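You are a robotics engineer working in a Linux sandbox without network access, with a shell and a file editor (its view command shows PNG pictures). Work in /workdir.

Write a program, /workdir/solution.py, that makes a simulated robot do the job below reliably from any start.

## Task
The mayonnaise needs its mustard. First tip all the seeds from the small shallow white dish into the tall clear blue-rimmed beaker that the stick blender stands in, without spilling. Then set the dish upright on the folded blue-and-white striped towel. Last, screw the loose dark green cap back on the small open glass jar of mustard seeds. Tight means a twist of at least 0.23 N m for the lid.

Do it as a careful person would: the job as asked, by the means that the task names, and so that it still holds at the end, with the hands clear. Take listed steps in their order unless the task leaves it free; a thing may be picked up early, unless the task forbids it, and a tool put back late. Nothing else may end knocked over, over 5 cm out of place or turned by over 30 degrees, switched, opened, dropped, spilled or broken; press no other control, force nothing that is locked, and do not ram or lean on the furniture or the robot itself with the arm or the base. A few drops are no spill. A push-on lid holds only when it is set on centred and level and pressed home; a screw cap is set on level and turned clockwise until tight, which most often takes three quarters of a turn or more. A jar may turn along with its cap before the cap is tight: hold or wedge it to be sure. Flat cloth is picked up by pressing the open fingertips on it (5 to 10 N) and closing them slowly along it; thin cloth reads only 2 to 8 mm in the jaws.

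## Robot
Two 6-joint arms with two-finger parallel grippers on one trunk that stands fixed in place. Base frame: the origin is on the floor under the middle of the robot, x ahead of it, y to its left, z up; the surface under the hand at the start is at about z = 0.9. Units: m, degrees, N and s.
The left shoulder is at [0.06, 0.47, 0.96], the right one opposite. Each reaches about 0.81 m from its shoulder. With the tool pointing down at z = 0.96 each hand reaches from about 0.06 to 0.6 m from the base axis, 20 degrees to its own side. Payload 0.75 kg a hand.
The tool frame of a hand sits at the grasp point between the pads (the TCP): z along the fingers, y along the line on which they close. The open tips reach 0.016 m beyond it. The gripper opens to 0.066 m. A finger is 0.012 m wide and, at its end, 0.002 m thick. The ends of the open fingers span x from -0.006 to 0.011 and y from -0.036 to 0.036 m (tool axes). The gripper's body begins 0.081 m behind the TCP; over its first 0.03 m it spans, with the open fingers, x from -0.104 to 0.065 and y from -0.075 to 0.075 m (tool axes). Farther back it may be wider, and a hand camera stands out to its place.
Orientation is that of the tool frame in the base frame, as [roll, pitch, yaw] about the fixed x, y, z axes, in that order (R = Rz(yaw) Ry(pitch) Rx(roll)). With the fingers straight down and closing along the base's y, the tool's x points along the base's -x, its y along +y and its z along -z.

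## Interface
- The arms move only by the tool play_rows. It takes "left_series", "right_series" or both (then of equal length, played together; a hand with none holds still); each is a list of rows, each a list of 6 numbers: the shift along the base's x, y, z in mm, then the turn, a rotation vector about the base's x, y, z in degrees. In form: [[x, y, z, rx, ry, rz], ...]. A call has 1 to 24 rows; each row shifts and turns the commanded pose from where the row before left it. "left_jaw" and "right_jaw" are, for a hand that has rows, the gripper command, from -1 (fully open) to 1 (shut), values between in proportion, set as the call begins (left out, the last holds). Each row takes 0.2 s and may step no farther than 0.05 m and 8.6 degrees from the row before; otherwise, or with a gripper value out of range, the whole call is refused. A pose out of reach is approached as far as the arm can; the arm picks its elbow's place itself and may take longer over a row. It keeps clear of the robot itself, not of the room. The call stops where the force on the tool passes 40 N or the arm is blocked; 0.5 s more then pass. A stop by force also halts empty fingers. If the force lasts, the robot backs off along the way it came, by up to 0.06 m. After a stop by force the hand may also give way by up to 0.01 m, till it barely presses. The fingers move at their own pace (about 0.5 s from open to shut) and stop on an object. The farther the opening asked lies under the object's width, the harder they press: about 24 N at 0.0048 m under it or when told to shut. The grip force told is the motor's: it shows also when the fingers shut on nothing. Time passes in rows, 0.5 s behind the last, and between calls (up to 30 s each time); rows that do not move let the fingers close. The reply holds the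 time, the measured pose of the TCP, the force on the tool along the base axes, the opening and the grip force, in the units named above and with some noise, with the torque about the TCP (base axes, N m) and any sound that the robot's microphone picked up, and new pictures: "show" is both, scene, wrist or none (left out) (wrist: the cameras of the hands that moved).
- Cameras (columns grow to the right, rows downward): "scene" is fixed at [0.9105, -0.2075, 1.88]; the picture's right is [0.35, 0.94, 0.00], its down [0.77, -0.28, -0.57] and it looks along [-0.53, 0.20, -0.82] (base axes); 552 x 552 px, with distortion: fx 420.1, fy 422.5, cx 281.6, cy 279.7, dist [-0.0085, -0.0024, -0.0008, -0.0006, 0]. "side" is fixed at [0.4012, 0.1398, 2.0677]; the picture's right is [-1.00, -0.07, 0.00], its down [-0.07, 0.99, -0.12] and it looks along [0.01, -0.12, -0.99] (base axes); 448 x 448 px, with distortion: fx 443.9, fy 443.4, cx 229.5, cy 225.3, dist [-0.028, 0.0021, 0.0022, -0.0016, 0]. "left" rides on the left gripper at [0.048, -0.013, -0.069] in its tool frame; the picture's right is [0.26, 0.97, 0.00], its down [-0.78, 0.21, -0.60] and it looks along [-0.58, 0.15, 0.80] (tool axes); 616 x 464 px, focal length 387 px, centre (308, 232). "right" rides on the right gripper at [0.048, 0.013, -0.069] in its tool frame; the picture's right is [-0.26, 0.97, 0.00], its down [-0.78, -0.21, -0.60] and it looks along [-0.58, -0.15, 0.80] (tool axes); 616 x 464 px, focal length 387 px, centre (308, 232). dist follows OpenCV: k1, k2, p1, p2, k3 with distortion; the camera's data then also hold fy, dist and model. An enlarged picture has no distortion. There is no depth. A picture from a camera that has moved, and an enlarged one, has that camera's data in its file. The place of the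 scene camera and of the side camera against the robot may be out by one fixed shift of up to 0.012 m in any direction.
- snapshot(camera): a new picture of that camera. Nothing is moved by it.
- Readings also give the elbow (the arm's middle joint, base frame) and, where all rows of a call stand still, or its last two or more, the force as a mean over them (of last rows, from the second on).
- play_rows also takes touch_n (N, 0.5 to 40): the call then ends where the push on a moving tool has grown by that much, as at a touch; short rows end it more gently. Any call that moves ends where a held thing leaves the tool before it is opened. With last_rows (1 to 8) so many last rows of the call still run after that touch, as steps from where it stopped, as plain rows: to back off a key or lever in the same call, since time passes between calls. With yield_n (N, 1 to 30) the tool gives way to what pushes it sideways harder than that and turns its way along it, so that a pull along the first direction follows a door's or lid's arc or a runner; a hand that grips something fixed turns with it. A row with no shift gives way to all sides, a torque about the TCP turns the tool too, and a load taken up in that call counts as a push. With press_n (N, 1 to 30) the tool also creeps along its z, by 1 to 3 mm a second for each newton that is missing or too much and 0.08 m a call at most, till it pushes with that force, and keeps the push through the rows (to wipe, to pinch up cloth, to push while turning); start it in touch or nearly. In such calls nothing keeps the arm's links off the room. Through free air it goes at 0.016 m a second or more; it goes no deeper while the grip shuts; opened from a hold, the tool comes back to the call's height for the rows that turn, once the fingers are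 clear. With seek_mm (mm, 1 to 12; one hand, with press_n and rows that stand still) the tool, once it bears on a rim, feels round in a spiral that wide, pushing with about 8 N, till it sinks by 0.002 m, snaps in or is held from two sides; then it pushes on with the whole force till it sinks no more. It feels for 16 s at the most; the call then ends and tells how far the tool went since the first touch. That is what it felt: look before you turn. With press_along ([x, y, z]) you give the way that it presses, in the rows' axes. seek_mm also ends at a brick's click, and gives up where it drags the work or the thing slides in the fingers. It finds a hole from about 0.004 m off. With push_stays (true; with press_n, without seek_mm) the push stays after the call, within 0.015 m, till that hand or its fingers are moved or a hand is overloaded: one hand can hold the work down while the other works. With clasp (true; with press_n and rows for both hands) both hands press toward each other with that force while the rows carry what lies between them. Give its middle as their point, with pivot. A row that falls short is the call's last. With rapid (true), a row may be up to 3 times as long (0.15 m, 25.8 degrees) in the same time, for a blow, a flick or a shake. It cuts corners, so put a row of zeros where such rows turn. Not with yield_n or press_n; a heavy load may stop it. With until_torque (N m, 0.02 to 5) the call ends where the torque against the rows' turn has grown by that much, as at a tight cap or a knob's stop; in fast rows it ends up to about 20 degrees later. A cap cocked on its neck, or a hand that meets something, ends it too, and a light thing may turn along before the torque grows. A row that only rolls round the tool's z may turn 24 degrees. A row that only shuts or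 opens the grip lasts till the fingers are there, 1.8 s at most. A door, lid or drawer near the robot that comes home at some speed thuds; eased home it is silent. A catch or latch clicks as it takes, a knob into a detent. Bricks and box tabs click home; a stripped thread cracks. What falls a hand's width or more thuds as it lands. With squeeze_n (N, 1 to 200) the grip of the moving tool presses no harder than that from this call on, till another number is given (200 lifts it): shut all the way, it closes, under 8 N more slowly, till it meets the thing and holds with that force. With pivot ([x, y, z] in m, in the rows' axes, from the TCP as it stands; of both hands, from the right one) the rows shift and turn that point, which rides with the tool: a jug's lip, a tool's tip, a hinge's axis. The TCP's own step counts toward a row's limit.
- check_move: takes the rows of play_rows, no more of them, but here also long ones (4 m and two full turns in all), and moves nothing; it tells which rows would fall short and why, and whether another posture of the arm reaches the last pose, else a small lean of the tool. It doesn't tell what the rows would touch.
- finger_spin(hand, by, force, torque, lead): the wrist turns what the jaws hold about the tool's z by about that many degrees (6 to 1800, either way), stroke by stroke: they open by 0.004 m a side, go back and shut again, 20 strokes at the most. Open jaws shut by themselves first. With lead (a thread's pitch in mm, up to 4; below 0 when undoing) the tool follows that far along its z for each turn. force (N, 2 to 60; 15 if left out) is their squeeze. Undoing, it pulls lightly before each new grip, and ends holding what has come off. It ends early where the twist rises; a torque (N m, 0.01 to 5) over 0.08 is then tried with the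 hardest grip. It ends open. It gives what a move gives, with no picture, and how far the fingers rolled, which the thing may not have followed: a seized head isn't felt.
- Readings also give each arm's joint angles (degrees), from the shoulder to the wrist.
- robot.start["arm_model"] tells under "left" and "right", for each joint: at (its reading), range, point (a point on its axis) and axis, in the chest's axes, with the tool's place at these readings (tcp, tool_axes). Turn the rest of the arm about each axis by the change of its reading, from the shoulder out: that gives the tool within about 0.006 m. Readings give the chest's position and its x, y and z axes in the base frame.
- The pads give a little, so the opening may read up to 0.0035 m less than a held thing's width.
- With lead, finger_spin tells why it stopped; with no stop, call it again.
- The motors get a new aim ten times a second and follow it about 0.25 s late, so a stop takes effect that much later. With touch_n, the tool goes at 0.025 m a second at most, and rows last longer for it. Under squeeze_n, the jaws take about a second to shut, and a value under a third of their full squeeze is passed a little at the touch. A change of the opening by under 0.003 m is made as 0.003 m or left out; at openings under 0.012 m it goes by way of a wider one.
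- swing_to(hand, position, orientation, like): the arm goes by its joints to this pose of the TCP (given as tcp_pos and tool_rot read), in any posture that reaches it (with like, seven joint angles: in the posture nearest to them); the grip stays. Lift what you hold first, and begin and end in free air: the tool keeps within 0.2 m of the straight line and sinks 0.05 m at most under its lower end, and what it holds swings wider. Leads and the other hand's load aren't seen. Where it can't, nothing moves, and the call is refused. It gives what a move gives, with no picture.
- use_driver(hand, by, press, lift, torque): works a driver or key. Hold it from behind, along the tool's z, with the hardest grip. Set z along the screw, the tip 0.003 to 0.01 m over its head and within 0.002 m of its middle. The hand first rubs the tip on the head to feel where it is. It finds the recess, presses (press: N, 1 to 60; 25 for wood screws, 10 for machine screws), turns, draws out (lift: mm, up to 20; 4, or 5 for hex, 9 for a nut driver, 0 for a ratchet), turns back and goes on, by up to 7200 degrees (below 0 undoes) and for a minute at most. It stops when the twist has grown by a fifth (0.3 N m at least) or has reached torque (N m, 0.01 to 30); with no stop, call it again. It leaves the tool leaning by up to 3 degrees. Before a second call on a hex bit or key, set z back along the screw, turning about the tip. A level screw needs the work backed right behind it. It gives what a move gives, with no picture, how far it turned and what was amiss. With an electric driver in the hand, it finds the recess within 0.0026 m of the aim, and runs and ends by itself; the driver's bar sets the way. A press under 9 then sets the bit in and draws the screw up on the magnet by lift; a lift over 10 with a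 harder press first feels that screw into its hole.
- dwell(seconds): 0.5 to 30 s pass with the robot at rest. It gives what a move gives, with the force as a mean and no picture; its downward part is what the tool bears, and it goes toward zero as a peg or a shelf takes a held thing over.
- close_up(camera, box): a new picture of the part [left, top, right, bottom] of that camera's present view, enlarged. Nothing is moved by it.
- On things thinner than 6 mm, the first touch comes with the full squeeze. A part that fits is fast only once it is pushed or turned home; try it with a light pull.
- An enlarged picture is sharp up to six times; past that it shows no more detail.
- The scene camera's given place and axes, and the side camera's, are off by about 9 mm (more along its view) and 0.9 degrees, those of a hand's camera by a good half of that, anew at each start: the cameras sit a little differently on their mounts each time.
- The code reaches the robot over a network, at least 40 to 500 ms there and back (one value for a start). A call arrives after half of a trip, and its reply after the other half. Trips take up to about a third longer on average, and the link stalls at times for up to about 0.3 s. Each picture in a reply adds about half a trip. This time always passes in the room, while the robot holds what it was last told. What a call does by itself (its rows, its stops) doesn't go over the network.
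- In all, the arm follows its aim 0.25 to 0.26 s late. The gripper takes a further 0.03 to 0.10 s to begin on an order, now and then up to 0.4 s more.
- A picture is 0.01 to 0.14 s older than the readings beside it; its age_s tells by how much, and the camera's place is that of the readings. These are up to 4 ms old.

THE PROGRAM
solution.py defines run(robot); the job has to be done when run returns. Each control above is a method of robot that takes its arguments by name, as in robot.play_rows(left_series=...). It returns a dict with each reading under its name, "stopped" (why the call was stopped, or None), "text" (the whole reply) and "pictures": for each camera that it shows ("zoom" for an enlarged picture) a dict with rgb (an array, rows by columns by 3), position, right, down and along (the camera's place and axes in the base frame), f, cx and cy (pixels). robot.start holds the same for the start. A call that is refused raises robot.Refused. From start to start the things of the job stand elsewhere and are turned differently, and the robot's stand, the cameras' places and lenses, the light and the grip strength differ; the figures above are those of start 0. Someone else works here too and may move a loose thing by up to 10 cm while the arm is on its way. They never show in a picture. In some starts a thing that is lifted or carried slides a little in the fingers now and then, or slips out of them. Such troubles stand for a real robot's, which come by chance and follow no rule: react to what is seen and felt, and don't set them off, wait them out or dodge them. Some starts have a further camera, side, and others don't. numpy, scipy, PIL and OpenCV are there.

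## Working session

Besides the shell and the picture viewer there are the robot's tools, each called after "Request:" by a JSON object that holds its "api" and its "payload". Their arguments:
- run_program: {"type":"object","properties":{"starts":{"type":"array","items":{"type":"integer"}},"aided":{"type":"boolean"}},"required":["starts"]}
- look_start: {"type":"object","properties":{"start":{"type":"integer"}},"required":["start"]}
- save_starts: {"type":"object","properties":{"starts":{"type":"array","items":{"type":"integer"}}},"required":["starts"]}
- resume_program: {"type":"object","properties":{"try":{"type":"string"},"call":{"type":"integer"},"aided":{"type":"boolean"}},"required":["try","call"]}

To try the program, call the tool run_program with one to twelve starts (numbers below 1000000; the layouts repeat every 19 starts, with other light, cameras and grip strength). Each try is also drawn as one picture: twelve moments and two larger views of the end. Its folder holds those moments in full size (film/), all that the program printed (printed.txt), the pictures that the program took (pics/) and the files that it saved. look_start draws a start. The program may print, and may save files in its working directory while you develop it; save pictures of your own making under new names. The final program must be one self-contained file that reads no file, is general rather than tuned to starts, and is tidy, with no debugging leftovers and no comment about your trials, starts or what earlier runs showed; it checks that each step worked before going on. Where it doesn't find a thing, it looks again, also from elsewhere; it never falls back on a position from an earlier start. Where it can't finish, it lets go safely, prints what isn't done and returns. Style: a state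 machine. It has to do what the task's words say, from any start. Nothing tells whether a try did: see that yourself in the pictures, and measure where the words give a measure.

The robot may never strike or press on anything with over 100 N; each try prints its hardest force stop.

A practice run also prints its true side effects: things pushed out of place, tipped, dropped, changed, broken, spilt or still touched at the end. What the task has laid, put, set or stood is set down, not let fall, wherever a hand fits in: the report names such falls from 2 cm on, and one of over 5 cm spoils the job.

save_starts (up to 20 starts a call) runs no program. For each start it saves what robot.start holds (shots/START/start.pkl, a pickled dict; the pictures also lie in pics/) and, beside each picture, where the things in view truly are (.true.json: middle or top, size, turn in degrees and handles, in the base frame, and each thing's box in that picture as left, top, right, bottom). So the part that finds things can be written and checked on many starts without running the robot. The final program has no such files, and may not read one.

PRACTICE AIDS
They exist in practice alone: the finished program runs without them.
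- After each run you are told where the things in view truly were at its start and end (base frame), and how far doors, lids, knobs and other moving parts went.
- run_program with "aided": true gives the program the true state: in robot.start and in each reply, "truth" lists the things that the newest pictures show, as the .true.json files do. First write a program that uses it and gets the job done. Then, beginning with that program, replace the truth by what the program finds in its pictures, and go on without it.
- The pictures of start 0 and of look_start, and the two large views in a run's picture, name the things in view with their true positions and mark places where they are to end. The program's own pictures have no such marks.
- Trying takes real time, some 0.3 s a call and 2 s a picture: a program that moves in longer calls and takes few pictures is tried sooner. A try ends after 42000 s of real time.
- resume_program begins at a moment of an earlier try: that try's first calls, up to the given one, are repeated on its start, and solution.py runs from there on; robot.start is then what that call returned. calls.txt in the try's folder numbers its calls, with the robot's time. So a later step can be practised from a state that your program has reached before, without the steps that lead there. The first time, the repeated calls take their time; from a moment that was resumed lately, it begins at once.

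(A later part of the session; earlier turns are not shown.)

```bash
cd /workdir && cat src/80_job.py
```

```text
# --------------------------------------------------------------------------------------
# The job, as a state machine. Each state is a method that returns the next state.
# --------------------------------------------------------------------------------------

State = enum.Enum("State", "SURVEY PINCH_DISH CARRY_DISH POUR SET_DISH PASS_DISH CHECK_DISH HOLD_JAR SIGHT_NECK "
                           "GRIP_CAP CARRY_CAP CENTRE_CAP SEAT_CAP SCREW_CAP UNSCREW_CAP TIGHTEN_CAP RELEASE_JAR "
                           "PARK RECOVER GIVE_UP DONE")
MISHAPS = (Trouble, ValueError, IndexError, cv2.error)    # a step that fails, or a picture that no fit can read
MOST_VISITS, MOST_RECOVERIES, MOST_POURS, MOST_SEATINGS = 30, 10, 3, 6
CAP_OPENING, TIGHT, LEAST_TURN, MOST_TURN = 0.054, 0.23, 150.0, 900.0
HELD_WIDTH = {"dish": (0.0012, 0.014), "jar": (0.036, 0.048), "cap": (0.031, 0.043)}
SQUEEZE = {"dish": 13, "jar": FULL_SQUEEZE, "cap": FULL_SQUEEZE}    # a dish that shifts in a hard grip flings its seeds


class Job:
    def __init__(self, robot):
        self.link, self.world = Link(robot), World()
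        self.arms = {hand: Arm(hand, self.link, self.world) for hand in HANDS}
        self.left, self.right = self.arms["left"], self.arms["right"]
        self.eyes = Eyes(self.link, self.world, self.arms)
        self.dish_arm = self.left
        self.dish_is_tilted = self.dish_is_empty = self.dish_is_set = self.cap_is_on = self.cap_is_tight = False
        self.tilting = self.jar_home = self.jar_side = None
        self.stroke_start = self.neck_sighting = self.first_sighting = None
        self.pours = self.seatings = 0
        self.turned = self.sunk = self.idle_twist = 0.0

    def run(self, state):
        visits = collections.Counter()
        while state is not State.DONE:
            visits[state] += 1
            if visits[state] > (MOST_RECOVERIES if state is State.RECOVER else MOST_VISITS):
                state = State.GIVE_UP
            try:
                state = getattr(self, state.name.lower())()
            except MISHAPS as trouble:
                print(f"{state.name}: {trouble}")
                state = State.RECOVER
        for part, done in (("tipping all the seeds into the beaker", self.dish_is_empty),
                           ("setting the dish on the towel", self.dish_is_set),
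                           ("screwing the cap tight", self.cap_is_tight)):
            print(f"{'Done' if done else 'Not done'}: {part}.")

    # ---- Steps that several states share ----

    def room(self, arm, ignore=(), width=None, load=None):
        held = [] if arm.load is None else [arm.load.name]
        body = hand_balls(arm.hand, arm.width if width is None else width, load or arm.load)
        return Room(self.world, arm.hand, body, self.arms[OTHER[arm.hand]].balls(), [*ignore, *held])

    def go_to_rest(self, arm):
        if np.abs(arm.joints_read - arm.rest).max() > 10:
            arm.travel(self.room(arm), arm.rest, within=0.03)

    def search(self, name):
        """Look for the thing with all cameras, with the free arms in one place after another."""
        for arm, swing in ((self.left, -35), (self.left, -58), (self.left, -12), (self.left, 35),
                           (self.right, 50), (self.right, 28)):
            if arm.load is None:
                arm.travel(self.room(arm), arm.rest + [swing, 12, -14, 0, 6, 0], within=0.03)
                found = self.eyes.glance(arm, name) or self.eyes.spot(name)
                if arm is self.right:
                    self.go_to_rest(arm)
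                if found:
                    return
        raise Trouble(f"the {name} is nowhere to be seen")

    def inspect(self, arm, name):
        """Have a close look at the thing with the hand's camera."""
        if arm.width < 0.06:
            arm.set_jaws(FULL_OPENING)
        for distance in (0.2, 0.26, 0.17):
            room = self.room(arm)
            middle = self.world.place(name) + PATCHES[name][0] * UP
            q = lookout(room, self.world.mount[arm.hand], middle, arm.joints, distance)
            if q is not None:
                arm.travel(room, q, within=0.02)
                if self.eyes.glance(arm, name):
                    return
                if not self.eyes.spot(name):
                    self.search(name)
        raise Trouble(f"the {arm.hand} hand gets no good look at the {name}")

    def has_moved(self, arm, name):
        before = self.world.place(name)
        if not self.eyes.glance(arm, name, 0.012):
            self.eyes.spot(name)
        return norm(self.world.place(name) - before) > 0.012

    def line_up(self, arm, name, aim, doubt=0.012):
        """Take the hand to its aim, a function of the thing's place, until its camera confirms that it is there."""
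        planned = self.world.place(name)
        for _ in range(4):
            arm.move(aim(self.world.place(name)), 0.012, within=0.002)
            expected = apply(inverse(arm.tool), self.world.place(name) + SHAPES[name].height / 2 * UP)
            if not self.eyes.glance(arm, name, doubt) or norm(self.world.place(name) - planned) > 0.02:
                raise Trouble(f"the {name} isn't where the {arm.hand} hand was to take it")
            if norm(apply(arm.tool, expected) - SHAPES[name].height / 2 * UP - self.world.place(name)) < 0.004:
                return
        raise Trouble(f"the {arm.hand} hand can't line up with the {name}")

    def hover(self, arm, tool, heights, enough=0.012):
        """Go to the lowest of these heights over the pose that leaves enough room, or else to the clearest."""
        room = self.room(arm)
        q = postures(arm.hand, pose(np.outer(heights, UP)) @ tool)[0]
        q = q[np.isfinite(room.cost(q, 0.003))]
        if not len(q):
            raise Trouble(f"the {arm.hand} hand has no room to come down")
        arm.travel(room, q[np.minimum(room.clearance(q), enough).argmax()])

    @staticmethod
    def holds(arm):
        return arm.width > HELD_WIDTH[arm.load.name][0]

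    def check_load(self, arm):
        """Make sure that the hand still holds its load, and see how that sits now."""
        if not self.holds(arm):
            raise Trouble(f"the {arm.load.name} isn't in the {arm.hand} hand")
        self.eyes.load_seen(arm)

    @staticmethod
    def close_on(arm, name, frame):
        """Shut the fingers softly, which centres the thing in that pose between them, then grip it."""
        arm.set_jaws(0, squeeze_n=2)
        arm.set_jaws(arm.width + 0.002, squeeze_n=FULL_SQUEEZE)
        arm.set_jaws(0, squeeze_n=SQUEEZE[name])
        least, most = HELD_WIDTH[name]
        if not least < arm.width < most:
            raise Trouble(f"the fingers have missed the {name}")
        arm.take(name, inverse(arm.tool) @ frame)

    def put_down(self, arm, place, droop=0.0):
        """Stand the load level on the place below it, and let go. A drooping dish is rolled level as it lands."""
        if droop:
            arm.take("dish", arm.load.taken)
            down = arm.holding_at(place)
            arm.move(shifted(down, droop * (UP + 0.8 * arm.held[:3, 0])), 0.008, within=0.002, tries=2)
            arm.set_jaws(0, squeeze_n=4)
            arm.move(shifted(down, 0.005 * UP), 0.004, within=0.002, tries=1)
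        else:
            down = arm.holding_at(place)
            arm.move(shifted(down, 0.008 * UP), 0.012, within=0.003, tries=2)
            arm.move(down, 0.005, within=0.002, tries=1)
        self.world.set_moved(arm.load.name, pose(place))
        arm.let_go(arm.width + 0.015)

    def set_aside(self, arm, dislike):
        """Stand the load on a bare place with room round it and a low dislike, keeping it upright on the way."""
        room, droop = self.room(arm), droop_of(arm.load) if self.has_slipped(arm) else 0.0
        in_hand = arm.load.taken if droop else arm.load.frame
        places = np.array([(x, y, self.world.counter_z) for x, y in PLAN[::10, ::10].reshape(-1, 2)])
        gaps = self.world.gaps_round(arm.load.name, places)
        for i in ranked(np.where(gaps > 0.012, dislike(places) - 2 * np.minimum(gaps, 0.05), np.inf), 40):
            q, _ = way_to_set_down(room, [places[i] + droop * UP], in_hand, arm.joints)
            if q is None:
                continue
            path = level_carry(room, in_hand, arm.joints, q)
            if path is not None:
                arm.follow(path, 0.018)
            elif self.world.poured:
                arm.travel(room, q)
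            else:
                continue
            self.check_load(arm)
            self.put_down(arm, places[i], droop)
            return
        raise Trouble(f"there is no place to leave the {arm.load.name}")

    def back_off(self, arm):
        """Draw the open hand away from what it stands round: a level one backward, any other upward."""
        if self.room(arm).clearance(arm.joints) < 0.012:
            along = arm.tool[:3, 2]
            backward = shifted(arm.tool, 0.012 * UP - 0.065 * along * [1, 1, 0])
            path = [arm.joints]
            for tool in straight(arm.tool, backward if along[2] > -0.35 else drawn_up(arm.tool, 0.033), 0.004):
                path.append(joints_near(arm.hand, path[-1], tool))
            arm.follow(path, 0.012)

    # ---- Finding everything ----

    def survey(self):
        for arm in self.arms.values():
            if arm.hand not in self.world.mount:
                self.eyes.calibrate(arm)
        for name in [name for name in THINGS if not self.eyes.spot(name, cameras=2)]:
            self.search(name)
        for name in ("beaker", "cap", "jar"):
            self.inspect(self.left, name)
        return State.PINCH_DISH

    # ---- The seeds and the dish ----

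    def best_pinch(self, arm):
        """The grip and the posture for taking the dish, if there are any; by choice such that it can be poured."""
        room, options = self.room(arm, ["dish", "towel"], PINCH_OPENING), []
        for grip, dislike in RIM_GRIPS:
            loaded, pours = self.room(arm, ["dish"], 0.005, Load("dish", inverse(grip))), [(100, None)]
            if arm is self.left and not self.world.poured:
                pours += ways_to_pour(self.world, loaded, inverse(grip))
            pinches = ways_to_pinch(room, self.world.place("dish"), grip, arm.joints)
            options += [(dislike + a + b, grip, q, tilting, loaded) for a, q in pinches for b, tilting in pours]
        for _, grip, q, tilting, loaded in sorted(options, key=lambda option: option[0]):
            if tilting is None or level_carry(loaded, inverse(grip), q, tilting[0]) is not None:
                return grip, q
        return None, None

    def change_hands(self):
        self.go_to_rest(self.dish_arm)
        self.dish_arm = self.arms[OTHER[self.dish_arm.hand]]
        return State.PINCH_DISH

    def pinch_dish(self):
        arm = self.dish_arm
        self.inspect(arm, "dish")
        grip, q = self.best_pinch(arm)
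        if grip is None:
            return self.change_hands()
        facing = (tool_pose(arm.hand, q) @ inverse(grip))[:3, :3]
        arm.set_jaws(PINCH_OPENING)
        self.hover(arm, tool_pose(arm.hand, q), [0.05, 0.07, 0.1, 0.13])
        if self.has_moved(arm, "dish"):
            return State.PINCH_DISH
        self.line_up(arm, "dish", lambda place: drawn_up(pose(place, facing) @ grip, PINCH_DEPTH + 0.008))
        arm.move(pose(self.world.place("dish"), facing) @ grip, 0.008, within=0.0013)
        dish = arm.tool @ inverse(grip)
        self.gauge_wall(arm)
        self.close_on(arm, "dish", dish)
        arm.rise(0.03, 0.008)
        self.check_firmness(arm)
        if self.world.poured:
            return State.SET_DISH
        return State.CARRY_DISH if arm is self.left else State.PASS_DISH

    @staticmethod
    def gauge_wall(arm):
        """Find a firm depth on the dish's wall: the deeper they reach, the farther it keeps the fingers apart."""
        for _ in range(4):
            arm.set_jaws(0, squeeze_n=2)
            width = arm.width
            if WALL_WIDTH[0] < width < WALL_WIDTH[1]:
                return
            arm.set_jaws(width + 0.005, squeeze_n=FULL_SQUEEZE)
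            if width < HELD_WIDTH["dish"][0]:
                break
            arm.move(drawn_up(arm.tool, 0.002 if width > WALL_WIDTH[0] else -0.005), 0.004, within=0.0012, tries=1)
        raise Trouble("the fingers find no firm place on the dish's wall")

    @staticmethod
    def has_slipped(arm):
        return arm.load.name == "dish" and (tipping_of(arm.load) > 12 or arm.width < 0.005)

    def check_firmness(self, arm):
        self.check_load(arm)
        if self.has_slipped(arm):
            raise Trouble("the dish has slipped in the fingers")

    def check_pinch(self, arm):
        self.check_load(arm)
        if tipping_of(arm.load) > MOST_TIPPING:
            raise Trouble("the fingers barely hold the dish")

    def carry_dish(self):
        arm = self.left
        self.eyes.spot("beaker")
        room = self.room(arm)
        for _, self.tilting in ways_to_pour(self.world, room, arm.load.frame):
            path = level_carry(room, arm.load.frame, arm.joints, self.tilting[0])
            if path is not None:
                break
        else:
            raise Trouble("there is no way to pour with this grip")
        planned = arm.load.frame
        if arm.held[2, 3] < self.world.counter_z + 0.1:
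            rising, path = np.array_split(path, 2)
            arm.follow(rising, 0.018)
            self.check_firmness(arm)
        arm.follow(path, 0.018)
        self.check_pinch(arm)
        slid = norm(change_between(planned, arm.load.frame)[:3]) > 0.007
        return State.CARRY_DISH if self.has_moved(arm, "beaker") or slid else State.POUR

    def pour(self):
        arm = self.left
        self.dish_is_tilted = True
        arm.follow(self.tilting[:14], 0.02)
        arm.settle(self.tilting[13], 0.004, tries=2)
        self.check_pinch(arm)
        arm.follow(self.tilting[14:], 0.011, pause=6)
        self.tilt_back()
        self.check_pinch(arm)
        self.pours += 1
        self.dish_is_empty = self.eyes.seeds_left(arm) < 1
        self.world.poured = self.dish_is_empty or self.pours == MOST_POURS
        return State.SET_DISH if self.world.poured else State.CARRY_DISH

    def tilt_back(self):
        reached = norm(self.tilting - self.left.joints).argmin()
        self.left.follow(self.tilting[reached::-1], 0.03)
        self.dish_is_tilted = False

    def set_dish(self):
        arm = self.dish_arm
        self.check_pinch(arm)
        self.eyes.spot("towel")
        towel = self.world.place("towel")
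        inward = unit((SHOULDER[arm.hand] - towel) * [1, 1, 0])
        places = [towel + TOWEL_HEIGHT * UP + off * inward for off in np.linspace(0, 0.028, 5)]
        q, place = way_to_set_down(self.room(arm, ["towel"]), places, arm.load.frame, arm.joints)
        if q is None:
            return State.PASS_DISH
        arm.travel(self.room(arm), q)
        self.check_load(arm)
< truncated lines 313-350 >
...]) for cost, side, q in ways_to_hold_jar(holding, here, place, home)]
            best = min(options, key=lambda option: option[0], default=[np.inf])
            if best[0] < 25 * distance + 3.5:
                break
        if not np.isfinite(best[0]):
            raise Trouble("the jar can't be held where both hands reach it")
        return best[1:]

    def capping_cost(self, place, holding):
        """How hard the left hand's work would be with the jar held there by the right arm in that posture."""
        def room(load):
            right_arm = arm_balls("right", holding, hand_balls("right", 0.043, load))
            return Room(self.world, "left", hand_balls("left", CAP_OPENING), right_arm, ["jar", "cap"])

        cost, _ = way_to_screw(room(None), pose(place + 0.008 * heading(azimuth_of(place - SHOULDER["left"]))))
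        if np.isfinite(cost) and not self.cap_is_on:
            jar = Load("jar", inverse(tool_pose("right", holding)) @ pose(place))
            cost += way_to_reach_cap(room(jar), self.world.frames["cap"], self.left.rest, 0.04)[0]
        return cost

    def hold_jar(self):
        arm = self.right
        self.go_to_rest(self.left)
        self.inspect(arm, "jar")
        work_place, side, q = self.best_hold()
        shift, self.jar_side = work_place - self.world.place("jar"), side
        arm.travel(self.room(arm), q - 4 * LOWER)
        if self.has_moved(arm, "jar"):
            return State.HOLD_JAR
        self.line_up(arm, "jar", lambda place: before_jar(place, side), 0.03)
        self.line_up(arm, "jar", lambda place: jar_grip(place - 0.045 * heading(side) + 0.006 * UP, side))
        place = self.world.place("jar")
        if self.jar_home is None:
            self.jar_home = place
        arm.move(jar_grip(place + 0.006 * UP, side), 0.012, tries=0)
        self.grip_jar()
        for within in (0.008, 0.012, 0.012, 0.015, 0.015):
            if shift.any() and not self.jar_is_at(place + shift, within):
                self.shift_jar(place + shift)
                self.grip_jar()
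        for within in (0.005, 0.007):
            if not self.jar_is_at(self.world.place("jar"), within):
                self.let_jar_go()
                self.grip_jar()
        arm.set_jaws(0, bearing=0.7)
        return State.SIGHT_NECK

    def grip_jar(self):
        self.right.move(jar_grip(self.world.place("jar"), self.jar_side), 0.006, within=0.0015)
        self.close_on(self.right, "jar", self.world.frames["jar"])
        self.eyes.jar_in_hand()

    def held_jar(self):
        """The place on the counter under the jar in the right hand."""
        return np.r_[apply(self.right.held, JAR_GRIP_HEIGHT * UP)[:2], self.world.counter_z]

    def shift_jar(self, goal):
        """Carry the held jar toward the goal for as long as it stays off the counter. Stand it down and let it go."""
        arm, standing = self.right, self.right.held[2, 3]
        arm.inch(0.008, 0.003)
        for _ in range(8):
            self.eyes.jar_in_hand(lifted=True)
            way = (goal - self.held_jar()) * [1, 1, 0]
            if norm(way) < 0.007 or arm.held[2, 3] < standing + 0.001 or not self.holds(arm):
                break
            arm.move(shifted(arm.tool, way / np.ceil(norm(way) / 0.045)), 0.01, tries=0)
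        arm.inch(min(standing - arm.held[2, 3], 0), 0.003)
        self.let_jar_go()

    def jar_is_at(self, place, within):
        return norm((self.held_jar() - place)[:2]) < within

    def let_jar_go(self):
        self.world.set_moved("jar", pose(self.held_jar()))
        self.right.set_jaws(0, squeeze_n=2)
        self.right.let_go(FULL_OPENING)

    def sight_neck(self):
        """Look at the held jar from three sides, in the posture in which the cap will be set on."""
        arm = self.left
        self.world.set_moved("jar", self.world.frames["jar"])
        self.eyes.spot("jar")
        _, self.stroke_start = way_to_screw(self.room(arm, ["jar"], CAP_OPENING), self.world.frames["jar"])
        if self.stroke_start is None:
            raise Trouble("the left hand has no room over the jar")
        arm.set_jaws(FULL_OPENING)
        self.hover(arm, cap_grip(self.world.frames["jar"], self.stroke_start), [CAP_HOVER], 0.006)
        cap = self.eyes.cap_near(self.world.frames["jar"] @ pose(CAP_SET_ON * UP))
        self.cap_is_on = cap is not None
        if self.cap_is_on:
            self.note_jar(cap[:3, 3] - CAP_SET_ON * UP)
            return State.SCREW_CAP
        views = []
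        for roll in (0, STROKE / 2, STROKE / 2):
            arm.follow([arm.joints + roll * ROLL], 0.04)
            views.append(self.eyes.view(arm.hand))
        place = self.eyes.jar_below(views)
        if place is None:
            raise Trouble("the jar's neck doesn't show clearly")
        self.note_jar(place)
        self.first_sighting, self.seatings = self.neck_sighting, 0
        self.idle_twist += self.twist()
        return State.GRIP_CAP

    def note_jar(self, place):
        self.neck_sighting = self.left.joints_read, apply(inverse(self.left.tool), place)

    def sighted_jar(self, sighting=None):
        """The held jar's pose by the left arm's own measure, so that the errors of its joints cancel."""
        joints_read, in_tool = sighting or self.neck_sighting
        return pose(apply(tool_pose("left", joints_read + self.world.joint_errors("left")), in_tool))

    def grip_cap(self):
        arm = self.left
        self.inspect(arm, "cap")
        _, side = way_to_reach_cap(self.room(arm, ["cap"], CAP_OPENING), self.world.frames["cap"], arm.joints, 0.04)
        if side is None:
            raise Trouble("the left hand finds no way to take the cap")
        grip = cap_grip(pose(), side, 0.0015)
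        arm.set_jaws(CAP_OPENING)
        self.hover(arm, self.world.frames["cap"] @ grip, [0.035, 0.06, 0.1])
        if self.has_moved(arm, "cap"):
            return State.GRIP_CAP
        self.line_up(arm, "cap", lambda place: pose(place + 0.02 * UP) @ grip)
        arm.move(self.world.frames["cap"] @ grip, 0.008, within=0.0015)
        self.close_on(arm, "cap", self.world.frames["cap"])
        arm.rise(0.03)
        self.check_load(arm)
        return State.CARRY_CAP

    def carry_cap(self):
        arm, heights = self.left, CAP_HOVER + np.arange(0.002, 0.02, 0.006)
        self.hover(arm, cap_grip(self.sighted_jar(), self.stroke_start), heights, 0.005)
        self.check_load(arm)
        return State.CENTRE_CAP

    def bring_cap_to(self, height, step, tries=0):
        """Move the held cap to this height on the jar's axis."""
        self.left.move(self.left.holding_at(apply(self.sighted_jar(), height * UP)), step, within=0.001, tries=tries)

    def cap_over_jar(self):
        """Where the held cap is, from the jar's foot."""
        self.check_load(self.left)
        return self.left.held[:3, 3] - self.sighted_jar()[:3, 3]

    def centre_cap(self):
        """Line the cap up just over the neck by the right hand's camera, which sees both from below."""
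        for attempt in range(4):
            self.bring_cap_to(CAP_OVER_RIM, 0.005, tries=2)
            cap = self.cap_over_jar()
            offset = self.eyes.cap_beside_neck(cap[2])
            if offset is not None:
                self.note_jar(apply(self.sighted_jar(), cap * [1, 1, 0] - offset))
                if norm(offset) < 0.0008 + 0.0002 * attempt:
                    break
            elif norm(change_between(self.sighted_jar(), self.sighted_jar(self.first_sighting))[:2]) > 0.0035:
                self.neck_sighting = self.first_sighting
        return State.SEAT_CAP

    def seat_cap(self):
        """Lower the cap over the neck. Where it bears on the rim instead, stir it until it drops."""
        arm = self.left
        for height, limit in ((0.094, 0.0975), (CAP_SET_ON - 0.001, 0.0945)):
            self.bring_cap_to(height, 0.003)
            cap = self.cap_over_jar()
            for radius in (0.0017, 0.0032):
                if cap[2] > limit:
                    arm.stir(radius)
                    cap = self.cap_over_jar()
            if cap[2] > limit or tilt_of(arm.held) > 8:
                self.note_jar(apply(self.sighted_jar(), np.clip(cap[2] - CAP_ON_RIM, -0.002, 0.003) * UP))
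                arm.rise(CAP_OVER_RIM - height, 0.005)
                self.seatings += 1
                if self.seatings == MOST_SEATINGS:
                    raise Trouble("the cap doesn't go over the neck")
                return State.CENTRE_CAP
            self.note_jar(apply(self.sighted_jar(), cap * [1, 1, 0]))
        self.cap_is_on, self.turned = True, 0.0
        return State.SCREW_CAP

    def regrip_cap(self, azimuth):
        """Let go of the cap on the jar, roll the hand to that azimuth, take the cap again and bear down on it."""
        arm, on_jar = self.left, self.sighted_jar() @ pose(CAP_SET_ON * UP)
        arm.let_go(CAP_OPENING)
        start = postures(arm.hand, cap_grip(on_jar, azimuth))[0]
        arm.follow([arm.joints + (start - arm.joints) * ROLL], 0.04)
        cap = self.eyes.cap_near(on_jar)
        if cap is None:
            raise Trouble("the cap doesn't show on the jar")
        level = pose(apply(cap, SHAPES["cap"].height / 2 * UP) - SHAPES["cap"].height / 2 * UP)
        self.sunk = self.sunk + on_jar[2, 3] - level[2, 3] if self.turned else 0.0
        self.note_jar(level[:3, 3] - CAP_SET_ON * UP)
        arm.move(cap_grip(level, azimuth), 0.005, within=0.0012, tries=3)
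        self.close_on(arm, "cap", cap)
        arm.set_jaws(0, bearing=1.0)

    def turn_cap(self, angle, **options):
        """Turn the gripped cap along its thread, clockwise from above; True if that was stopped."""
        arm, before = self.left, self.left.joints
        end = joints_near(arm.hand, before, shifted(arm.tool, -THREAD_PITCH * angle / 360 * UP))
        stopped = arm.follow([end + angle * ROLL], 0.02, pause=3, **options)
        self.turned += (arm.joints - before) @ ROLL
        return bool(stopped)

    def twist(self):
        """The torque with which the left hand turns the cap."""
        return -self.left.reading("moment") @ self.left.tool_read[:3, 2] - self.idle_twist

    def cap_rides_high(self):
        """Whether the cap has failed to sink along its thread while it was turned."""
        return self.sunk < THREAD_PITCH * min(self.turned / 360, 0.7) - 0.003

    def screw_cap(self):
        self.regrip_cap(self.stroke_start)
        if self.cap_rides_high():
            return State.UNSCREW_CAP
        if self.turn_cap(STROKE, until_torque=0.15):
            return State.TIGHTEN_CAP
        if self.turned > MOST_TURN:
            raise Trouble("the cap's thread doesn't take")
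        return State.SCREW_CAP

    def unscrew_cap(self):
        """Back off a cap that has gone on crooked. If it is stuck, turning on would wrench the jar from its hold."""
        self.regrip_cap(self.stroke_start - STROKE)
        self.turn_cap(-15)
        if -self.twist() > TIGHT + 2 * self.idle_twist:
            print("The cap is stuck before it is down.")
            return State.RELEASE_JAR
        self.turn_cap(15 - STROKE)
        if self.turned > -20:
            return State.UNSCREW_CAP
        self.turned = 0.0
        return State.SCREW_CAP

    def tighten_cap(self):
        """Turn on in small steps until the twist is well over what is asked, or grows no more."""
        self.regrip_cap(self.stroke_start)
        if self.cap_rides_high():
            return State.UNSCREW_CAP
        twists = []
        while len(twists) < 30 and np.sum(np.array(twists) > TIGHT) < 9:
            self.turn_cap(2.0)
            twists.append(self.twist())
            if len(twists) > 1 and min(twists[-2:]) > 1.55 * TIGHT:
                break
        reached = max(map(min, twists, twists[1:]))
        if reached < 1.15 * TIGHT:
            return State.SCREW_CAP
        if self.turned < LEAST_TURN:
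            return State.UNSCREW_CAP
        print(f"The cap is tightened with {reached:.2f} N m; it has turned by {self.turned:.0f} degrees "
              f"and sunk by {1000 * self.sunk:.1f} mm.")
        self.cap_is_tight = True
        return State.RELEASE_JAR

    def release_jar(self):
        if self.left.load is not None:
            self.left.let_go(CAP_OPENING)
            self.left.rise(0.028)
        self.go_to_rest(self.left)
        if self.jar_is_at(self.jar_home, 0.025):
            self.let_jar_go()
        else:
            self.shift_jar(self.jar_home)
        if norm(self.world.place("jar") - self.jar_home) > 0.03:
            self.grip_jar()
            return State.RELEASE_JAR
        self.back_off(self.right)
        return State.PARK

    # ---- Ending, and getting out of trouble ----

    def park(self):
        for arm in self.arms.values():
            self.go_to_rest(arm)
        if self.eyes.spot("dish") and not self.dish_is_on_towel():
            self.dish_is_set = False
            return State.PINCH_DISH
        return State.DONE

    def is_lifted(self, arm):
        """Whether the hand's load would fall if it were let go."""
        name = arm.load.name
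        if not self.holds(arm) or name == "jar" or (name == "cap" and self.cap_is_on):
            return False
        self.eyes.load_seen(arm)
        return arm.held[2, 3] > self.world.counter_z + self.world.support(name, arm.held[:3, 3]) + 0.006

    def free_hand(self, arm):
        """Leave what the hand holds standing safely, and draw the hand back."""
        arm.play([arm.aim] * 4)
        if self.dish_is_tilted:
            self.tilt_back()
        if arm.load is not None:
            place = arm.held[:3, 3]
            self.world.set_moved(arm.load.name, pose([*place[:2], self.world.counter_z]))
            if self.is_lifted(arm):
                handy = place if self.has_slipped(arm) else SHOULDER[arm.hand] + 0.36 * X
                self.set_aside(arm, lambda places: norm(places - handy) + 0.7 * norm(places - place))
        arm.let_go(min(arm.width + 0.02, FULL_OPENING))
        self.back_off(arm)

    def recover(self):
        self.free_hand(self.left)
        if not (self.cap_is_on and self.right.load and self.right.load.name == "jar" and self.holds(self.right)):
            self.go_to_rest(self.left)
            self.free_hand(self.right)
            self.go_to_rest(self.right)
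        if len(self.world.frames) < len(THINGS):
            return State.SURVEY
        if not self.dish_is_set:
            return State.PINCH_DISH
        if self.right.load is None:
            return State.PARK if self.cap_is_tight else State.HOLD_JAR
        return State.RELEASE_JAR if self.cap_is_tight else State.SIGHT_NECK

    def give_up(self):
        for step, arm in itertools.product((self.free_hand, self.go_to_rest), self.arms.values()):
            try:
                step(arm)
            except MISHAPS as trouble:
                print(f"GIVE_UP: {trouble}")
        return State.DONE


def run(robot):
    Job(robot).run(State.SURVEY)
```

View /workdir/dev/m.png

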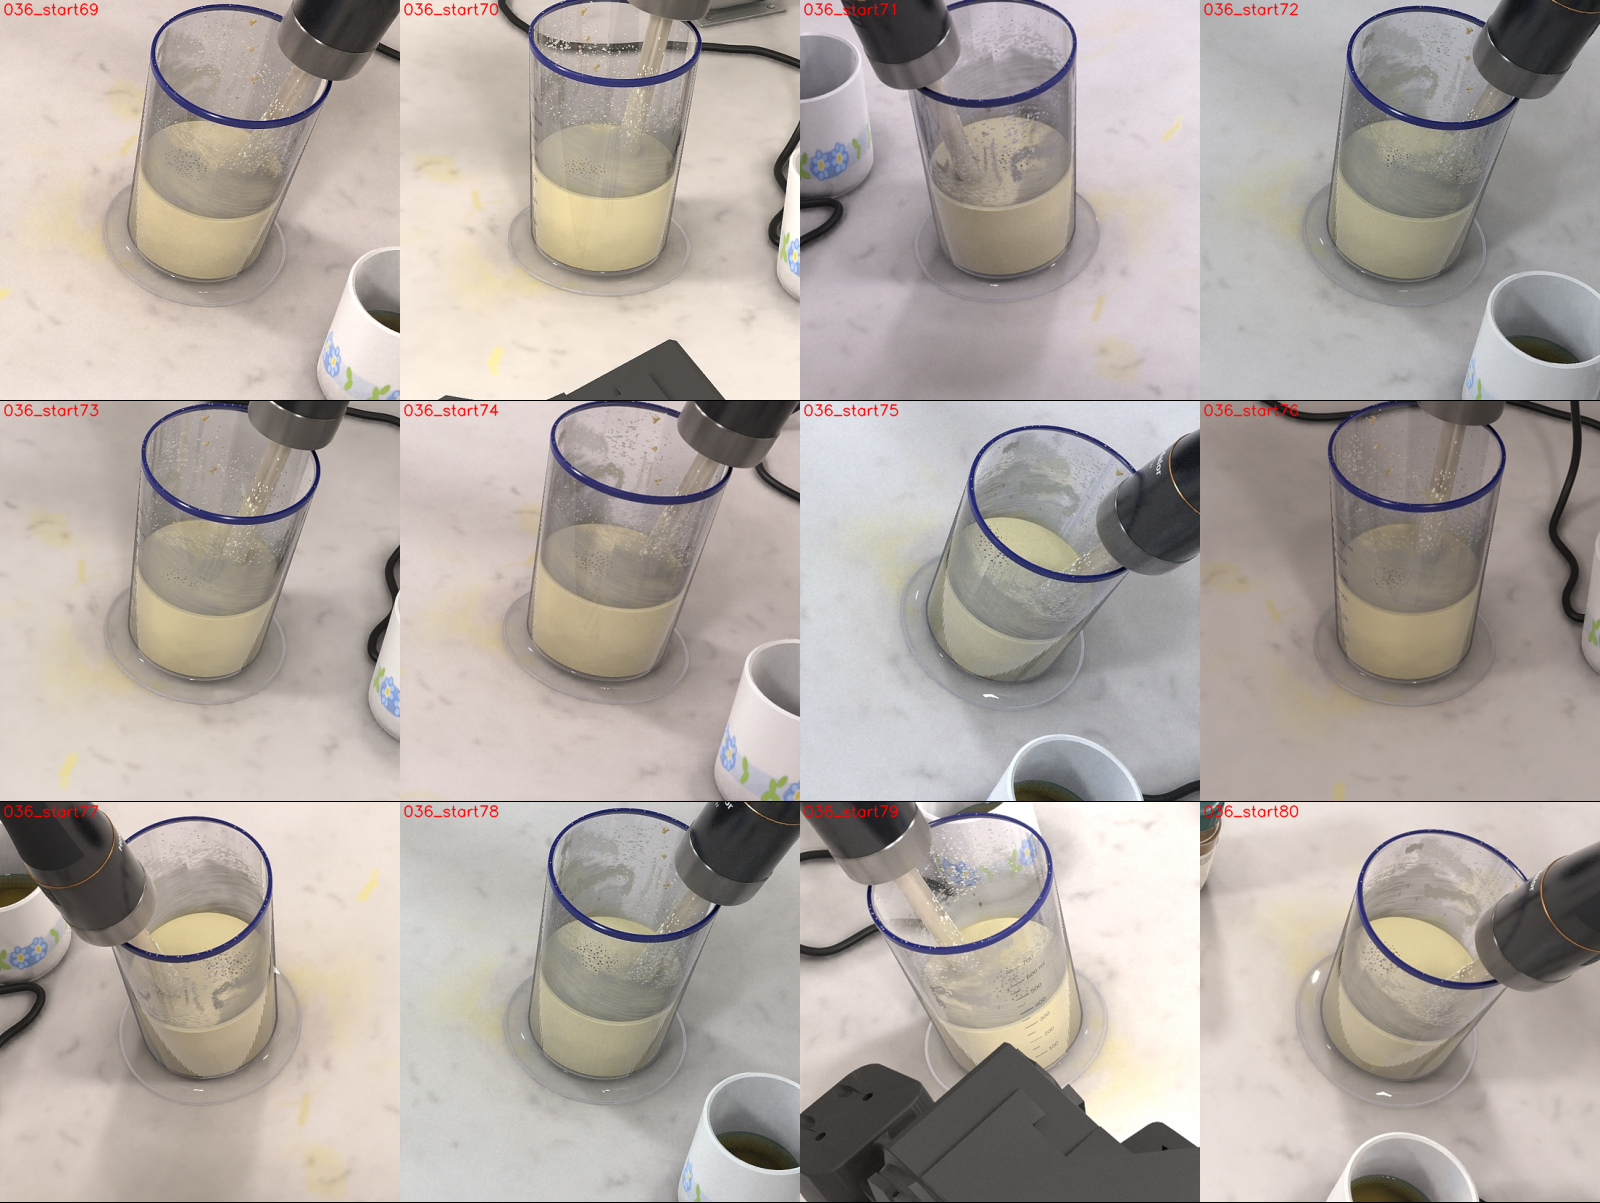

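```bash
cd /workdir && cat src/65_arm.py src/75_plans.py; sed -n 313,351p src/80_job.py
```

```text
# --------------------------------------------------------------------------------------
# Moving an arm. Paths are planned in the joints, so that their friction can be made up for.
# --------------------------------------------------------------------------------------

SLACK = np.array([0.12, 0.82, 0.30, 0.10, 0.13, 0.08])    # how far a joint trails its aim
JITTER = np.array([0.07, 0.09, 0.12, 0.2, 0.15, 0.25])    # errors too small to be corrected
MOST_LAG = np.array([6.0, 10, 12, 25, 12, 25])
MOST_PUSH = 0.02    # how far the aim may get ahead of a hand that is held back
FULL_SQUEEZE = 200


class Trouble(Exception):
    """A step did not go as planned."""


class Link:
    """The robot with its latest readings."""

    def __init__(self, robot):
        self.robot, self.readings = robot, robot.start

    def call(self, control, **arguments):
        try:
            reply = getattr(self.robot, control)(**arguments)
        except self.robot.Refused as refusal:
            raise Trouble(f"{control} was refused: {refusal}") from refusal
        if "left_tcp_pos" in reply:
            self.readings = reply
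        return reply


def joints_near(hand, q, tool):
    """The posture close to q that puts the tool exactly there."""
    weights = np.array([1000, 1000, 1000, 3, 3, 3.0])
    slopes = tool_slopes(hand, q) * weights[:, None]
    miss = change_between(tool_pose(hand, q), tool) * weights
    return q + np.linalg.solve(slopes.T @ slopes + 0.3 * np.eye(6), slopes.T @ miss)


def drawn_up(tool, distance):
    """The pose that far upward along the faces of the fingers."""
    return shifted(tool, distance * unit(UP - tool[2, 1] * tool[:3, 1]))


def paced(hand, path, step):
    """The path in even rows of at most that length, with shorter ones at both ends."""
    tools = tool_pose(hand, path)
    changes = np.array([change_between(a, b) for a, b in zip(tools, tools[1:])])
    rows = np.max([norm(changes[:, :3]), norm(changes[:, 3:]) / 200, np.abs(np.diff(path, axis=0)).max(1) / 270],
                  axis=0) / step
    along = np.r_[0, np.cumsum(rows + 1e-9)]
    shares = np.r_[0, 0.4, np.ones(int(along[-1] + 0.2)), 0.4].cumsum()
    return np.column_stack([np.interp(shares / shares[-1] * along[-1], along, joint) for joint in path.T])


class Arm:
    def __init__(self, hand, link, world):
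        self.hand, self.link, self.world = hand, link, world
        self.aim = self.rest = self.arrived = self.joints_read
        self.trailing = np.zeros(6)
        self.load = None

    def reading(self, name):
        return np.array(self.link.readings[f"{self.hand}_{name}"])

    @property
    def tool_read(self):
        return pose(self.reading("tcp_pos"), Rotation.from_euler("xyz", self.reading("tool_rot"), True).as_matrix())

    @property
    def joints_read(self):
        rough = np.delete(self.reading("joint angles"), 2) * JOINT_SENSE[self.hand]
        return joints_near(self.hand, rough, self.tool_read)

    @property
    def joints(self):
        return self.joints_read + self.world.joint_errors(self.hand)

    @property
    def tool(self):
        return tool_pose(self.hand, self.joints)

    @property
    def width(self):
        return float(self.reading("width"))

    @property
    def held(self):
        return self.tool @ self.load.frame

    def holding_at(self, place):
        """The tool's pose that has the load upright at this place."""
        return upright(self.held, place) @ inverse(self.load.frame)

    def balls(self, load=None):
        return arm_balls(self.hand, self.joints, hand_balls(self.hand, self.width, load))

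    def take(self, name, in_hand):
        self.load = Load(name, in_hand, in_hand)

    def let_go(self, opening):
        self.set_jaws(opening, squeeze_n=FULL_SQUEEZE)
        self.load = None

    def play(self, aims, opening=None, **options):
        """Send the joints' aim through these postures, one to a row; why that was stopped, if it was."""
        tools = tool_pose(self.hand, np.array([self.aim, *aims]))
        changes = np.array([change_between(a, b) for a, b in zip(tools, tools[1:])])
        rows = (changes * [1000, 1000, 1000, 1, 1, 1]).round(4).tolist()
        if opening is not None:
            options[f"{self.hand}_jaw"] = float(np.clip(1 - 2 * opening / FULL_OPENING, -1, 1))
        reply = self.link.call("play_rows", **{f"{self.hand}_series": rows}, **options)
        self.aim = aims[-1]
        self.check_arrival(reply)
        return reply["stopped"]

    def check_arrival(self, reply):
        """Where the arm was stopped or fell short, its aim is where it stands; only a stop on torque is wanted."""
        astray = "out of reach" in reply["text"] or np.any(np.abs(self.aim - self.joints_read) > MOST_LAG)
        if reply["stopped"] or astray:
            self.aim, self.arrived, self.trailing = self.joints_read, self.joints_read, np.zeros(6)
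            if "torque grew" not in str(reply["stopped"]):
                raise Trouble(f"the {self.hand} arm didn't get there: {reply['stopped'] or 'it fell short'}")

    def note_creep(self):
        """A standing joint creeps toward its aim, and then trails it by less."""
        self.trailing = np.clip(self.trailing - (self.joints_read - self.arrived) / SLACK, -1, 1)
        self.arrived = self.joints_read

    def set_jaws(self, opening, bearing=0.0, **options):
        """Move the fingers. The arm rests meanwhile so that it doesn't creep, or bears down a little."""
        self.note_creep()
        aim = self.aim + (bearing * LOWER - self.trailing) * SLACK
        self.trailing = bearing * LOWER
        self.play([aim] * 6, opening, **options)

    def follow(self, path, step=0.03, pause=2, **options):
        """Go through these postures; whether a stop on torque has ended the move."""
        self.note_creep()
        aims = [self.aim]
        for move in np.diff(paced(self.hand, np.vstack([self.joints, path]), step), axis=0):
            taken_up = (np.sign(move) - self.trailing) * ramp(np.abs(move), 0.01, 0.03)
            self.trailing = self.trailing + taken_up
            ends = np.array([aims[-1], aims[-1] + move + taken_up * SLACK])
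            row = change_between(*tool_pose(self.hand, ends))
            aims += list(np.linspace(*ends, int(max(norm(row[:3]) / 0.045, norm(row[3:]) / 8.2)) + 2)[1:])
        aims += [aims[-1]] * pause
        for first in range(1, len(aims) - pause, 24):
            if self.play(aims[first:first + 24], **options):
                return True
        self.arrived = self.joints_read
        return False

    def swing(self, q):
        """Go to the posture by the robot's own joint move."""
        aim, trailing = q - self.world.joint_errors(self.hand), np.sign(q - self.joints)
        tool = tool_pose(self.hand, aim)
        reply = self.link.call("swing_to", hand=self.hand, position=tool[:3, 3].tolist(),
                               orientation=Rotation.from_matrix(tool[:3, :3]).as_euler("xyz", True).tolist(),
                               like=np.insert(aim * JOINT_SENSE[self.hand], 2, 0).tolist())
        self.aim, self.arrived, self.trailing = aim, self.joints_read, trailing
        self.check_arrival(reply)

    def settle(self, q, within, tries=6):
        """Creep up on the posture until the tool is that close to its place. Ease off if it doesn't get on."""
        lag = self.aim - self.trailing * SLACK - self.joints_read
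        for _ in range(tries):
            miss = change_between(self.tool, tool_pose(self.hand, q))
            if norm(miss[:3]) < within and norm(miss[3:]) < 500 * within:
                return
            self.follow([np.where(np.abs(q - self.joints) > JITTER, q, self.joints)], 0.01, pause=3)
            eased = self.joints_read + self.trailing * SLACK + lag
            if norm(change_between(*tool_pose(self.hand, np.array([eased, self.aim])))[:3]) > MOST_PUSH:
                self.play(np.linspace(self.aim, eased, 6))
                raise Trouble(f"something is in the way of the {self.hand} hand")

    def path_through(self, tools):
        path = joint_path(self.hand, self.joints, tools)
        if path is None:
            raise Trouble(f"the {self.hand} arm can't reach that far")
        return path

    def move(self, tool, step=0.02, within=0.004, tries=6):
        """Take the tool straight to this pose."""
        path = self.path_through(straight(self.tool, tool, 0.008, 3.0))
        self.follow(path, step)
        self.settle(path[-1], within, tries)

    def rise(self, height, step=0.012):
        self.move(drawn_up(self.tool, height), step, tries=0)

    def inch(self, height, within):
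        """Go up or down by a small height, or a little past it, without pushing hard or sideways."""
        goal = self.tool[2, 3] + height
        for longest in (abs(height), 0.007, 0.005):
            missing = goal - self.tool[2, 3]
            if missing * np.sign(height) > within:
                self.rise(np.clip(missing, -longest, longest), 0.005)

    def stir(self, radius):
        """Take the hanging tool once round a small circle, by the waist and the wrist so that it keeps bearing down."""
        joints = np.eye(6)[[0, 4]]
        circle = np.vstack([radius * heading(np.arange(0, 361, 30)), np.zeros(3)])
        turns = np.linalg.solve(tool_slopes(self.hand, self.joints)[:2] @ joints.T, circle[:, :2].T)
        self.follow(self.joints + turns.T @ joints, radius / 2)

    def travel(self, room, q, within=0.004):
        """Take the arm through free air to this posture. Rows can't steer a straight wrist, so it swings past that."""
        path = room.route(self.joints, q)
        if path is None:
            raise Trouble(f"the {self.hand} arm has no free way")
        straight_wrist = np.flatnonzero(np.abs(path[:-1, 4]) < STRAIGHT_WRIST)
        if len(straight_wrist):
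            self.follow(path[:straight_wrist[0] + 1])
            path = path[straight_wrist[-1] + 1:]
            self.swing(path[0])
        self.follow(path)
        self.settle(q, within)


# --------------------------------------------------------------------------------------
# Plans: choices of posture, weighed by strain, nearness to things and the way there
# --------------------------------------------------------------------------------------

ALL_ROUND = np.arange(-180.0, 180.0, 10.0)
WALL_SLOPE, PINCH_DEPTH, PINCH_OPENING = 70.0, 0.0205, 0.022
WALL_WIDTH = (0.006, 0.0125)    # how far the dish's curved wall keeps the fingers apart in a firm pinch
JAR_GRIP_HEIGHT = 0.064
# The cap's lower edge above the jar's foot.
CAP_HOVER, CAP_OVER_RIM, CAP_ON_RIM, CAP_SET_ON, CAP_TIGHT = 0.114, 0.1035, 0.1, 0.089, 0.086
STROKE, THREAD_PITCH = 120.0, 0.003
FULL_TILT, MOST_TIPPING = 116.0, 22.0


def ranked(cost, count):
    """The indices of the lowest finite costs."""
    order = np.argsort(cost, axis=None)[:count]
    return [np.unravel_index(i, cost.shape) for i in order if np.isfinite(cost.flat[i])]


def detour(q, start):
    return np.nan_to_num(np.abs(q - start)).sum(-1) / 400


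def lookout(room, mount, point, start, distance=0.2):
    """A posture that shows the point from above, between the fingers; None if there is none."""
    sight = unit(FINGERTIP + 0.005 * UP - mount[:3, 3])
    swing, dip, roll = np.meshgrid([-25.0, 0, 25], np.arange(30.0, 95, 10), np.arange(-150.0, 151, 30))
    rot = pointing(azimuth_of(point - SHOULDER[room.hand]) + swing, dip, roll)
    q = postures(room.hand, pose(point - rot @ (mount[:3, 3] + distance * sight), rot))[0]
    cost = room.cost(q, 0.02) + detour(q, start) + np.abs(np.degrees(np.arcsin(-rot[..., 2, :] @ sight)) - 58) / 20
    return next((q[i] for i in ranked(cost, 1)), None)


def rim_grip(side, lean):
    """The tool's pose in the dish's frame for a pinch on the rim, with the hand's camera on the upper side."""
    down = about(1, WALL_SLOPE) @ X
    y = side * np.cross(down, Y)
    z = np.cos(np.radians(lean)) * down + side * np.sin(np.radians(lean)) * Y
    rot = np.column_stack([np.cross(y, z), y, z])
    return pose([-0.0408, side * lean / 8000, 0.03] + PINCH_DEPTH * down - rot @ FINGERTIP, rot)


RIM_GRIPS = [(rim_grip(side, lean), dislike) for side, lean, dislike in
             ((1, 35, 0.0), (-1, 35, 0.5), (1, 15, 1.0), (-1, 15, 1.5), (-1, 44, 1.5))]


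def tipping_of(load):
    """The angle by which the load has tipped in the fingers since it was taken."""
    return tilt_of(inverse(load.taken) @ load.frame)


def droop_of(load):
    """How far a dish that has slipped in the fingers hangs below its place there."""
    return max(-apply(inverse(load.taken) @ load.frame, SHAPES["dish"].parts[0][0])[:, 2].min(), 0.006)


def pouring(world, lip, azimuth, tilt, rise):
    """Poses of the dish, tilted toward the azimuth, with that point of its rim over the beaker's free side."""
    rot = about(2, azimuth) @ about(1, tilt) @ about(2, -lip)
    belly = np.array([(-0.018, 0, -0.03), (-0.009, 0, -0.022), (-0.002, 0, -0.013), (0.001, 0, -0.002)])
    hang = -(about(1, tilt)[..., 2, :] @ belly.T).min(-1)
    aim = world.place("beaker") - 0.017 * heading(world.blender_azimuth) - 0.008 * heading(azimuth)
    # While no seed can leave yet, the dish stays back, where the arm reaches more easily.
    back = 0.05 * ramp(tilt, 52, 20)[..., None] * unit((SHOULDER["left"] - world.place("beaker")) * [1, 1, 0])
    aim = aim + back + (SHAPES["beaker"].height + rise + hang)[..., None] * UP
    return pose(aim - (rot @ (0.0415 * heading(lip) + 0.03 * UP)[..., None])[..., 0], rot)


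def ways_to_pour(world, room, in_hand):
    """Joint paths from level to tipped out, each with its cost, best first. The dish may veer as it tilts."""
    def rated(lip, azimuth, rise, share):
        q = postures(room.hand, pouring(world, lip, azimuth, FULL_TILT * share, rise) @ inverse(in_hand))[0]
        return q, room.cost(q) + 50 * rise + ramp(np.abs(lip), 70, 110)

    lips, rises, shares = np.arange(-110.0, 111, 10), np.array([0.018, 0.03]), np.linspace(0, 1, 9)
    _, table = rated(*np.meshgrid(lips, ALL_ROUND, rises, shares, indexing="ij"))
    veers = np.array(list(itertools.product(range(-6, 7, 2), repeat=2)))
    cost = np.array([np.max([np.roll(table[..., k], np.round(veer * (0.75 - share)).astype(int), (0, 1))
                             for k, share in enumerate(shares)], axis=0) + 0.04 * norm(veer) for veer in veers])
    ways, shares = [], np.linspace(0, 1, 30)
    for veer, lip, azimuth, rise in ranked(cost, 30):
        angles = np.c_[[lips[lip], ALL_ROUND[azimuth]]] + 10 * np.outer(veers[veer], shares - 0.75)
        q, costs = rated(*angles, rises[rise], shares)
        if np.isfinite(costs).all() and np.abs(np.diff(q, axis=0)).max() < 12:
            ways.append((costs.max() + 0.04 * norm(veers[veer]), q))
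    return sorted(ways, key=lambda way: way[0])[:8]


def level_carry(room, in_hand, start, goal):
    """A joint path between two postures on which the held thing stays upright; None if there is none."""
    now, last = tool_pose(room.hand, np.array([start, goal])) @ in_hand
    first = upright(now, now[:3, 3])
    height = max(first[2, 3], last[2, 3]) + 0.01
    for inward, early in itertools.product((0.0, 0.04, 0.1), (0.0, 0.5)):
        over = nudged(first, np.r_[inward * unit(SHOULDER[room.hand] - first[:3, 3]),
                                   early * change_between(first, last)[3:]])
        over[2, 3] = height
        frames = straight(now, over, 0.012, 4.0) + straight(over, last, 0.012, 4.0)
        path = joint_path(room.hand, start, frames @ inverse(in_hand))
        if path is not None and np.abs(path[-1] - goal).max() < 1:
            gaps = room.clearance(path)
            if gaps.min() > min(gaps[0] - 0.001, 0.01):
                return path
    return None


def ways_to_pinch(room, place, grip, start):
    """Postures that pinch the dish standing there with this grip, each with its cost, best first."""
    heights = np.array([0.0, 0.02, 0.05])[:, None] * UP
    q = postures(room.hand, pose(place + heights, about(2, ALL_ROUND)[:, None]) @ grip)[0]
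    q[np.abs(np.diff(q, axis=1)).max((1, 2)) > 40] = np.nan
    cost = room.cost(q).max(-1) + 0.3 * detour(q[:, 0], start)
    return [(cost[i], q[i][0]) for i in ranked(cost, 10)]


def way_to_set_down(room, places, in_hand, start):
    """The posture a little over the first of these places that the held thing can be stood on, and the place."""
    heights = np.array([0.012, 0.04])[:, None] * UP
    for place in places:
        q = postures(room.hand, pose(place + heights, about(2, ALL_ROUND)[:, None]) @ inverse(in_hand))[0]
        q[np.abs(q[:, 1] - q[:, 0]).max(1) > 40] = np.nan
        for i in ranked(room.cost(q).max(-1) + detour(q[:, 1], start), 1):
            return q[i][1], place
    return None, None


def jar_grip(place, azimuth):
    """The tool's pose for holding the jar from the side, low enough to leave its neck to the other hand."""
    rot = pointing(azimuth, 8.0)
    return pose(place + JAR_GRIP_HEIGHT * UP - 0.005 * rot[..., 2], rot)


def before_jar(place, azimuth):
    return jar_grip(place - 0.065 * heading(azimuth) + 0.012 * UP, azimuth)


def ways_to_hold_jar(room, place, work_place, home):
    """The best sides from which to take the jar, move it and bring it home: the cost, the azimuth and the postures."""
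    azimuths = azimuth_of(home - SHOULDER[room.hand]) + np.arange(-45.0, 46, 7.5)
    grips = [jar_grip(stop, azimuths) for stop in (place, work_place, home)]
    q = postures(room.hand, np.stack([before_jar(place, azimuths), *grips, before_jar(home, azimuths)], 1))
    q[np.abs(np.diff(q, axis=2)).max((2, 3)) > 40] = np.nan
    cost = room.cost(q).max(-1) + np.nan_to_num(np.abs(q[..., 1, 3])) / 100
    return [(cost[i], azimuths[i[1]], q[i]) for i in ranked(cost, 3)]


def cap_grip(frame, azimuth, ahead=0.0):
    """The tool's pose for holding the cap from above, the fingertips short of its lower edge."""
    rot = pointing(azimuth, 90.0)
    return frame @ pose(0.02 * UP - ahead * rot[..., 0], rot)


def way_to_screw(room, jar):
    """The cost and the first azimuth of the stroke that has most room over the jar."""
    heights = np.array([CAP_TIGHT, CAP_HOVER])[:, None] * UP
    q = postures(room.hand, cap_grip(jar @ pose(heights), ALL_ROUND[:, None]))[0]
    cost = room.cost(q).max(-1)
    cost = np.max([np.roll(cost, k) for k in range(int(STROKE / 10) + 1)], axis=0)
    return next(((cost[i], ALL_ROUND[i]) for i in ranked(cost, 1)), (np.inf, None))


def way_to_reach_cap(room, frame, start, above):
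    """The cost and the azimuth of the best grip on a cap in this pose, coming from so far above it."""
    heights = np.array([0.0, above])[:, None] * UP
    q = postures(room.hand, cap_grip(frame @ pose(heights), ALL_ROUND[:, None]))[0]
    cost = room.cost(q).max(-1) + detour(q[:, 0], start)
    return next(((cost[i], ALL_ROUND[i]) for i in ranked(cost, 1)), (np.inf, None))


        if self.has_moved(arm, "towel"):
            return State.SET_DISH
        self.put_down(arm, place, droop_of(arm.load) if tipping_of(arm.load) > MOST_TIPPING else 0.0)
        arm.rise(0.045)
        return State.CHECK_DISH

    def pass_dish(self):
        """Leave the dish where the other hand can take it."""
        arm = self.dish_arm
        self.set_aside(arm, lambda places: np.max([norm(places - shoulder) for shoulder in SHOULDER.values()], axis=0))
        arm.rise(0.045)
        return self.change_hands()

    def dish_is_on_towel(self):
        self.eyes.spot("towel")
        return norm((self.world.place("dish") - self.world.place("towel"))[:2]) < 0.04

    def check_dish(self):
        self.inspect(self.dish_arm, "dish")
        self.go_to_rest(self.dish_arm)
        self.dish_is_set = self.dish_is_on_towel()
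        if not self.dish_is_set:
            return State.PINCH_DISH
        return State.PARK if self.cap_is_tight else State.HOLD_JAR

    # ---- The jar and its cap ----

    def best_hold(self):
        """The nearest place to the jar's own where the right hand can hold it for the left, and how."""
        here, options = self.world.place("jar"), []
        home = here if self.jar_home is None else self.jar_home
        holding = self.room(self.right, ["jar"], FULL_OPENING)
        for distance in np.arange(0, 0.22, 0.015):
            for place in here + distance * heading(ALL_ROUND[::2] if distance else ALL_ROUND[:1]):
                gaps = self.world.gaps_round("jar", np.linspace(here, place, 9))
                if gaps.min() >= min(gaps[0], 0.012):
                    options += [(cost + self.capping_cost(place, q[2]) + 25 * distance + (distance > 0),
                                 place, side, q[0]) for cost, side, q in ways_to_hold_jar(holding, here, place, home)]
            best = min(options, key=lambda option: option[0], default=[np.inf])
```

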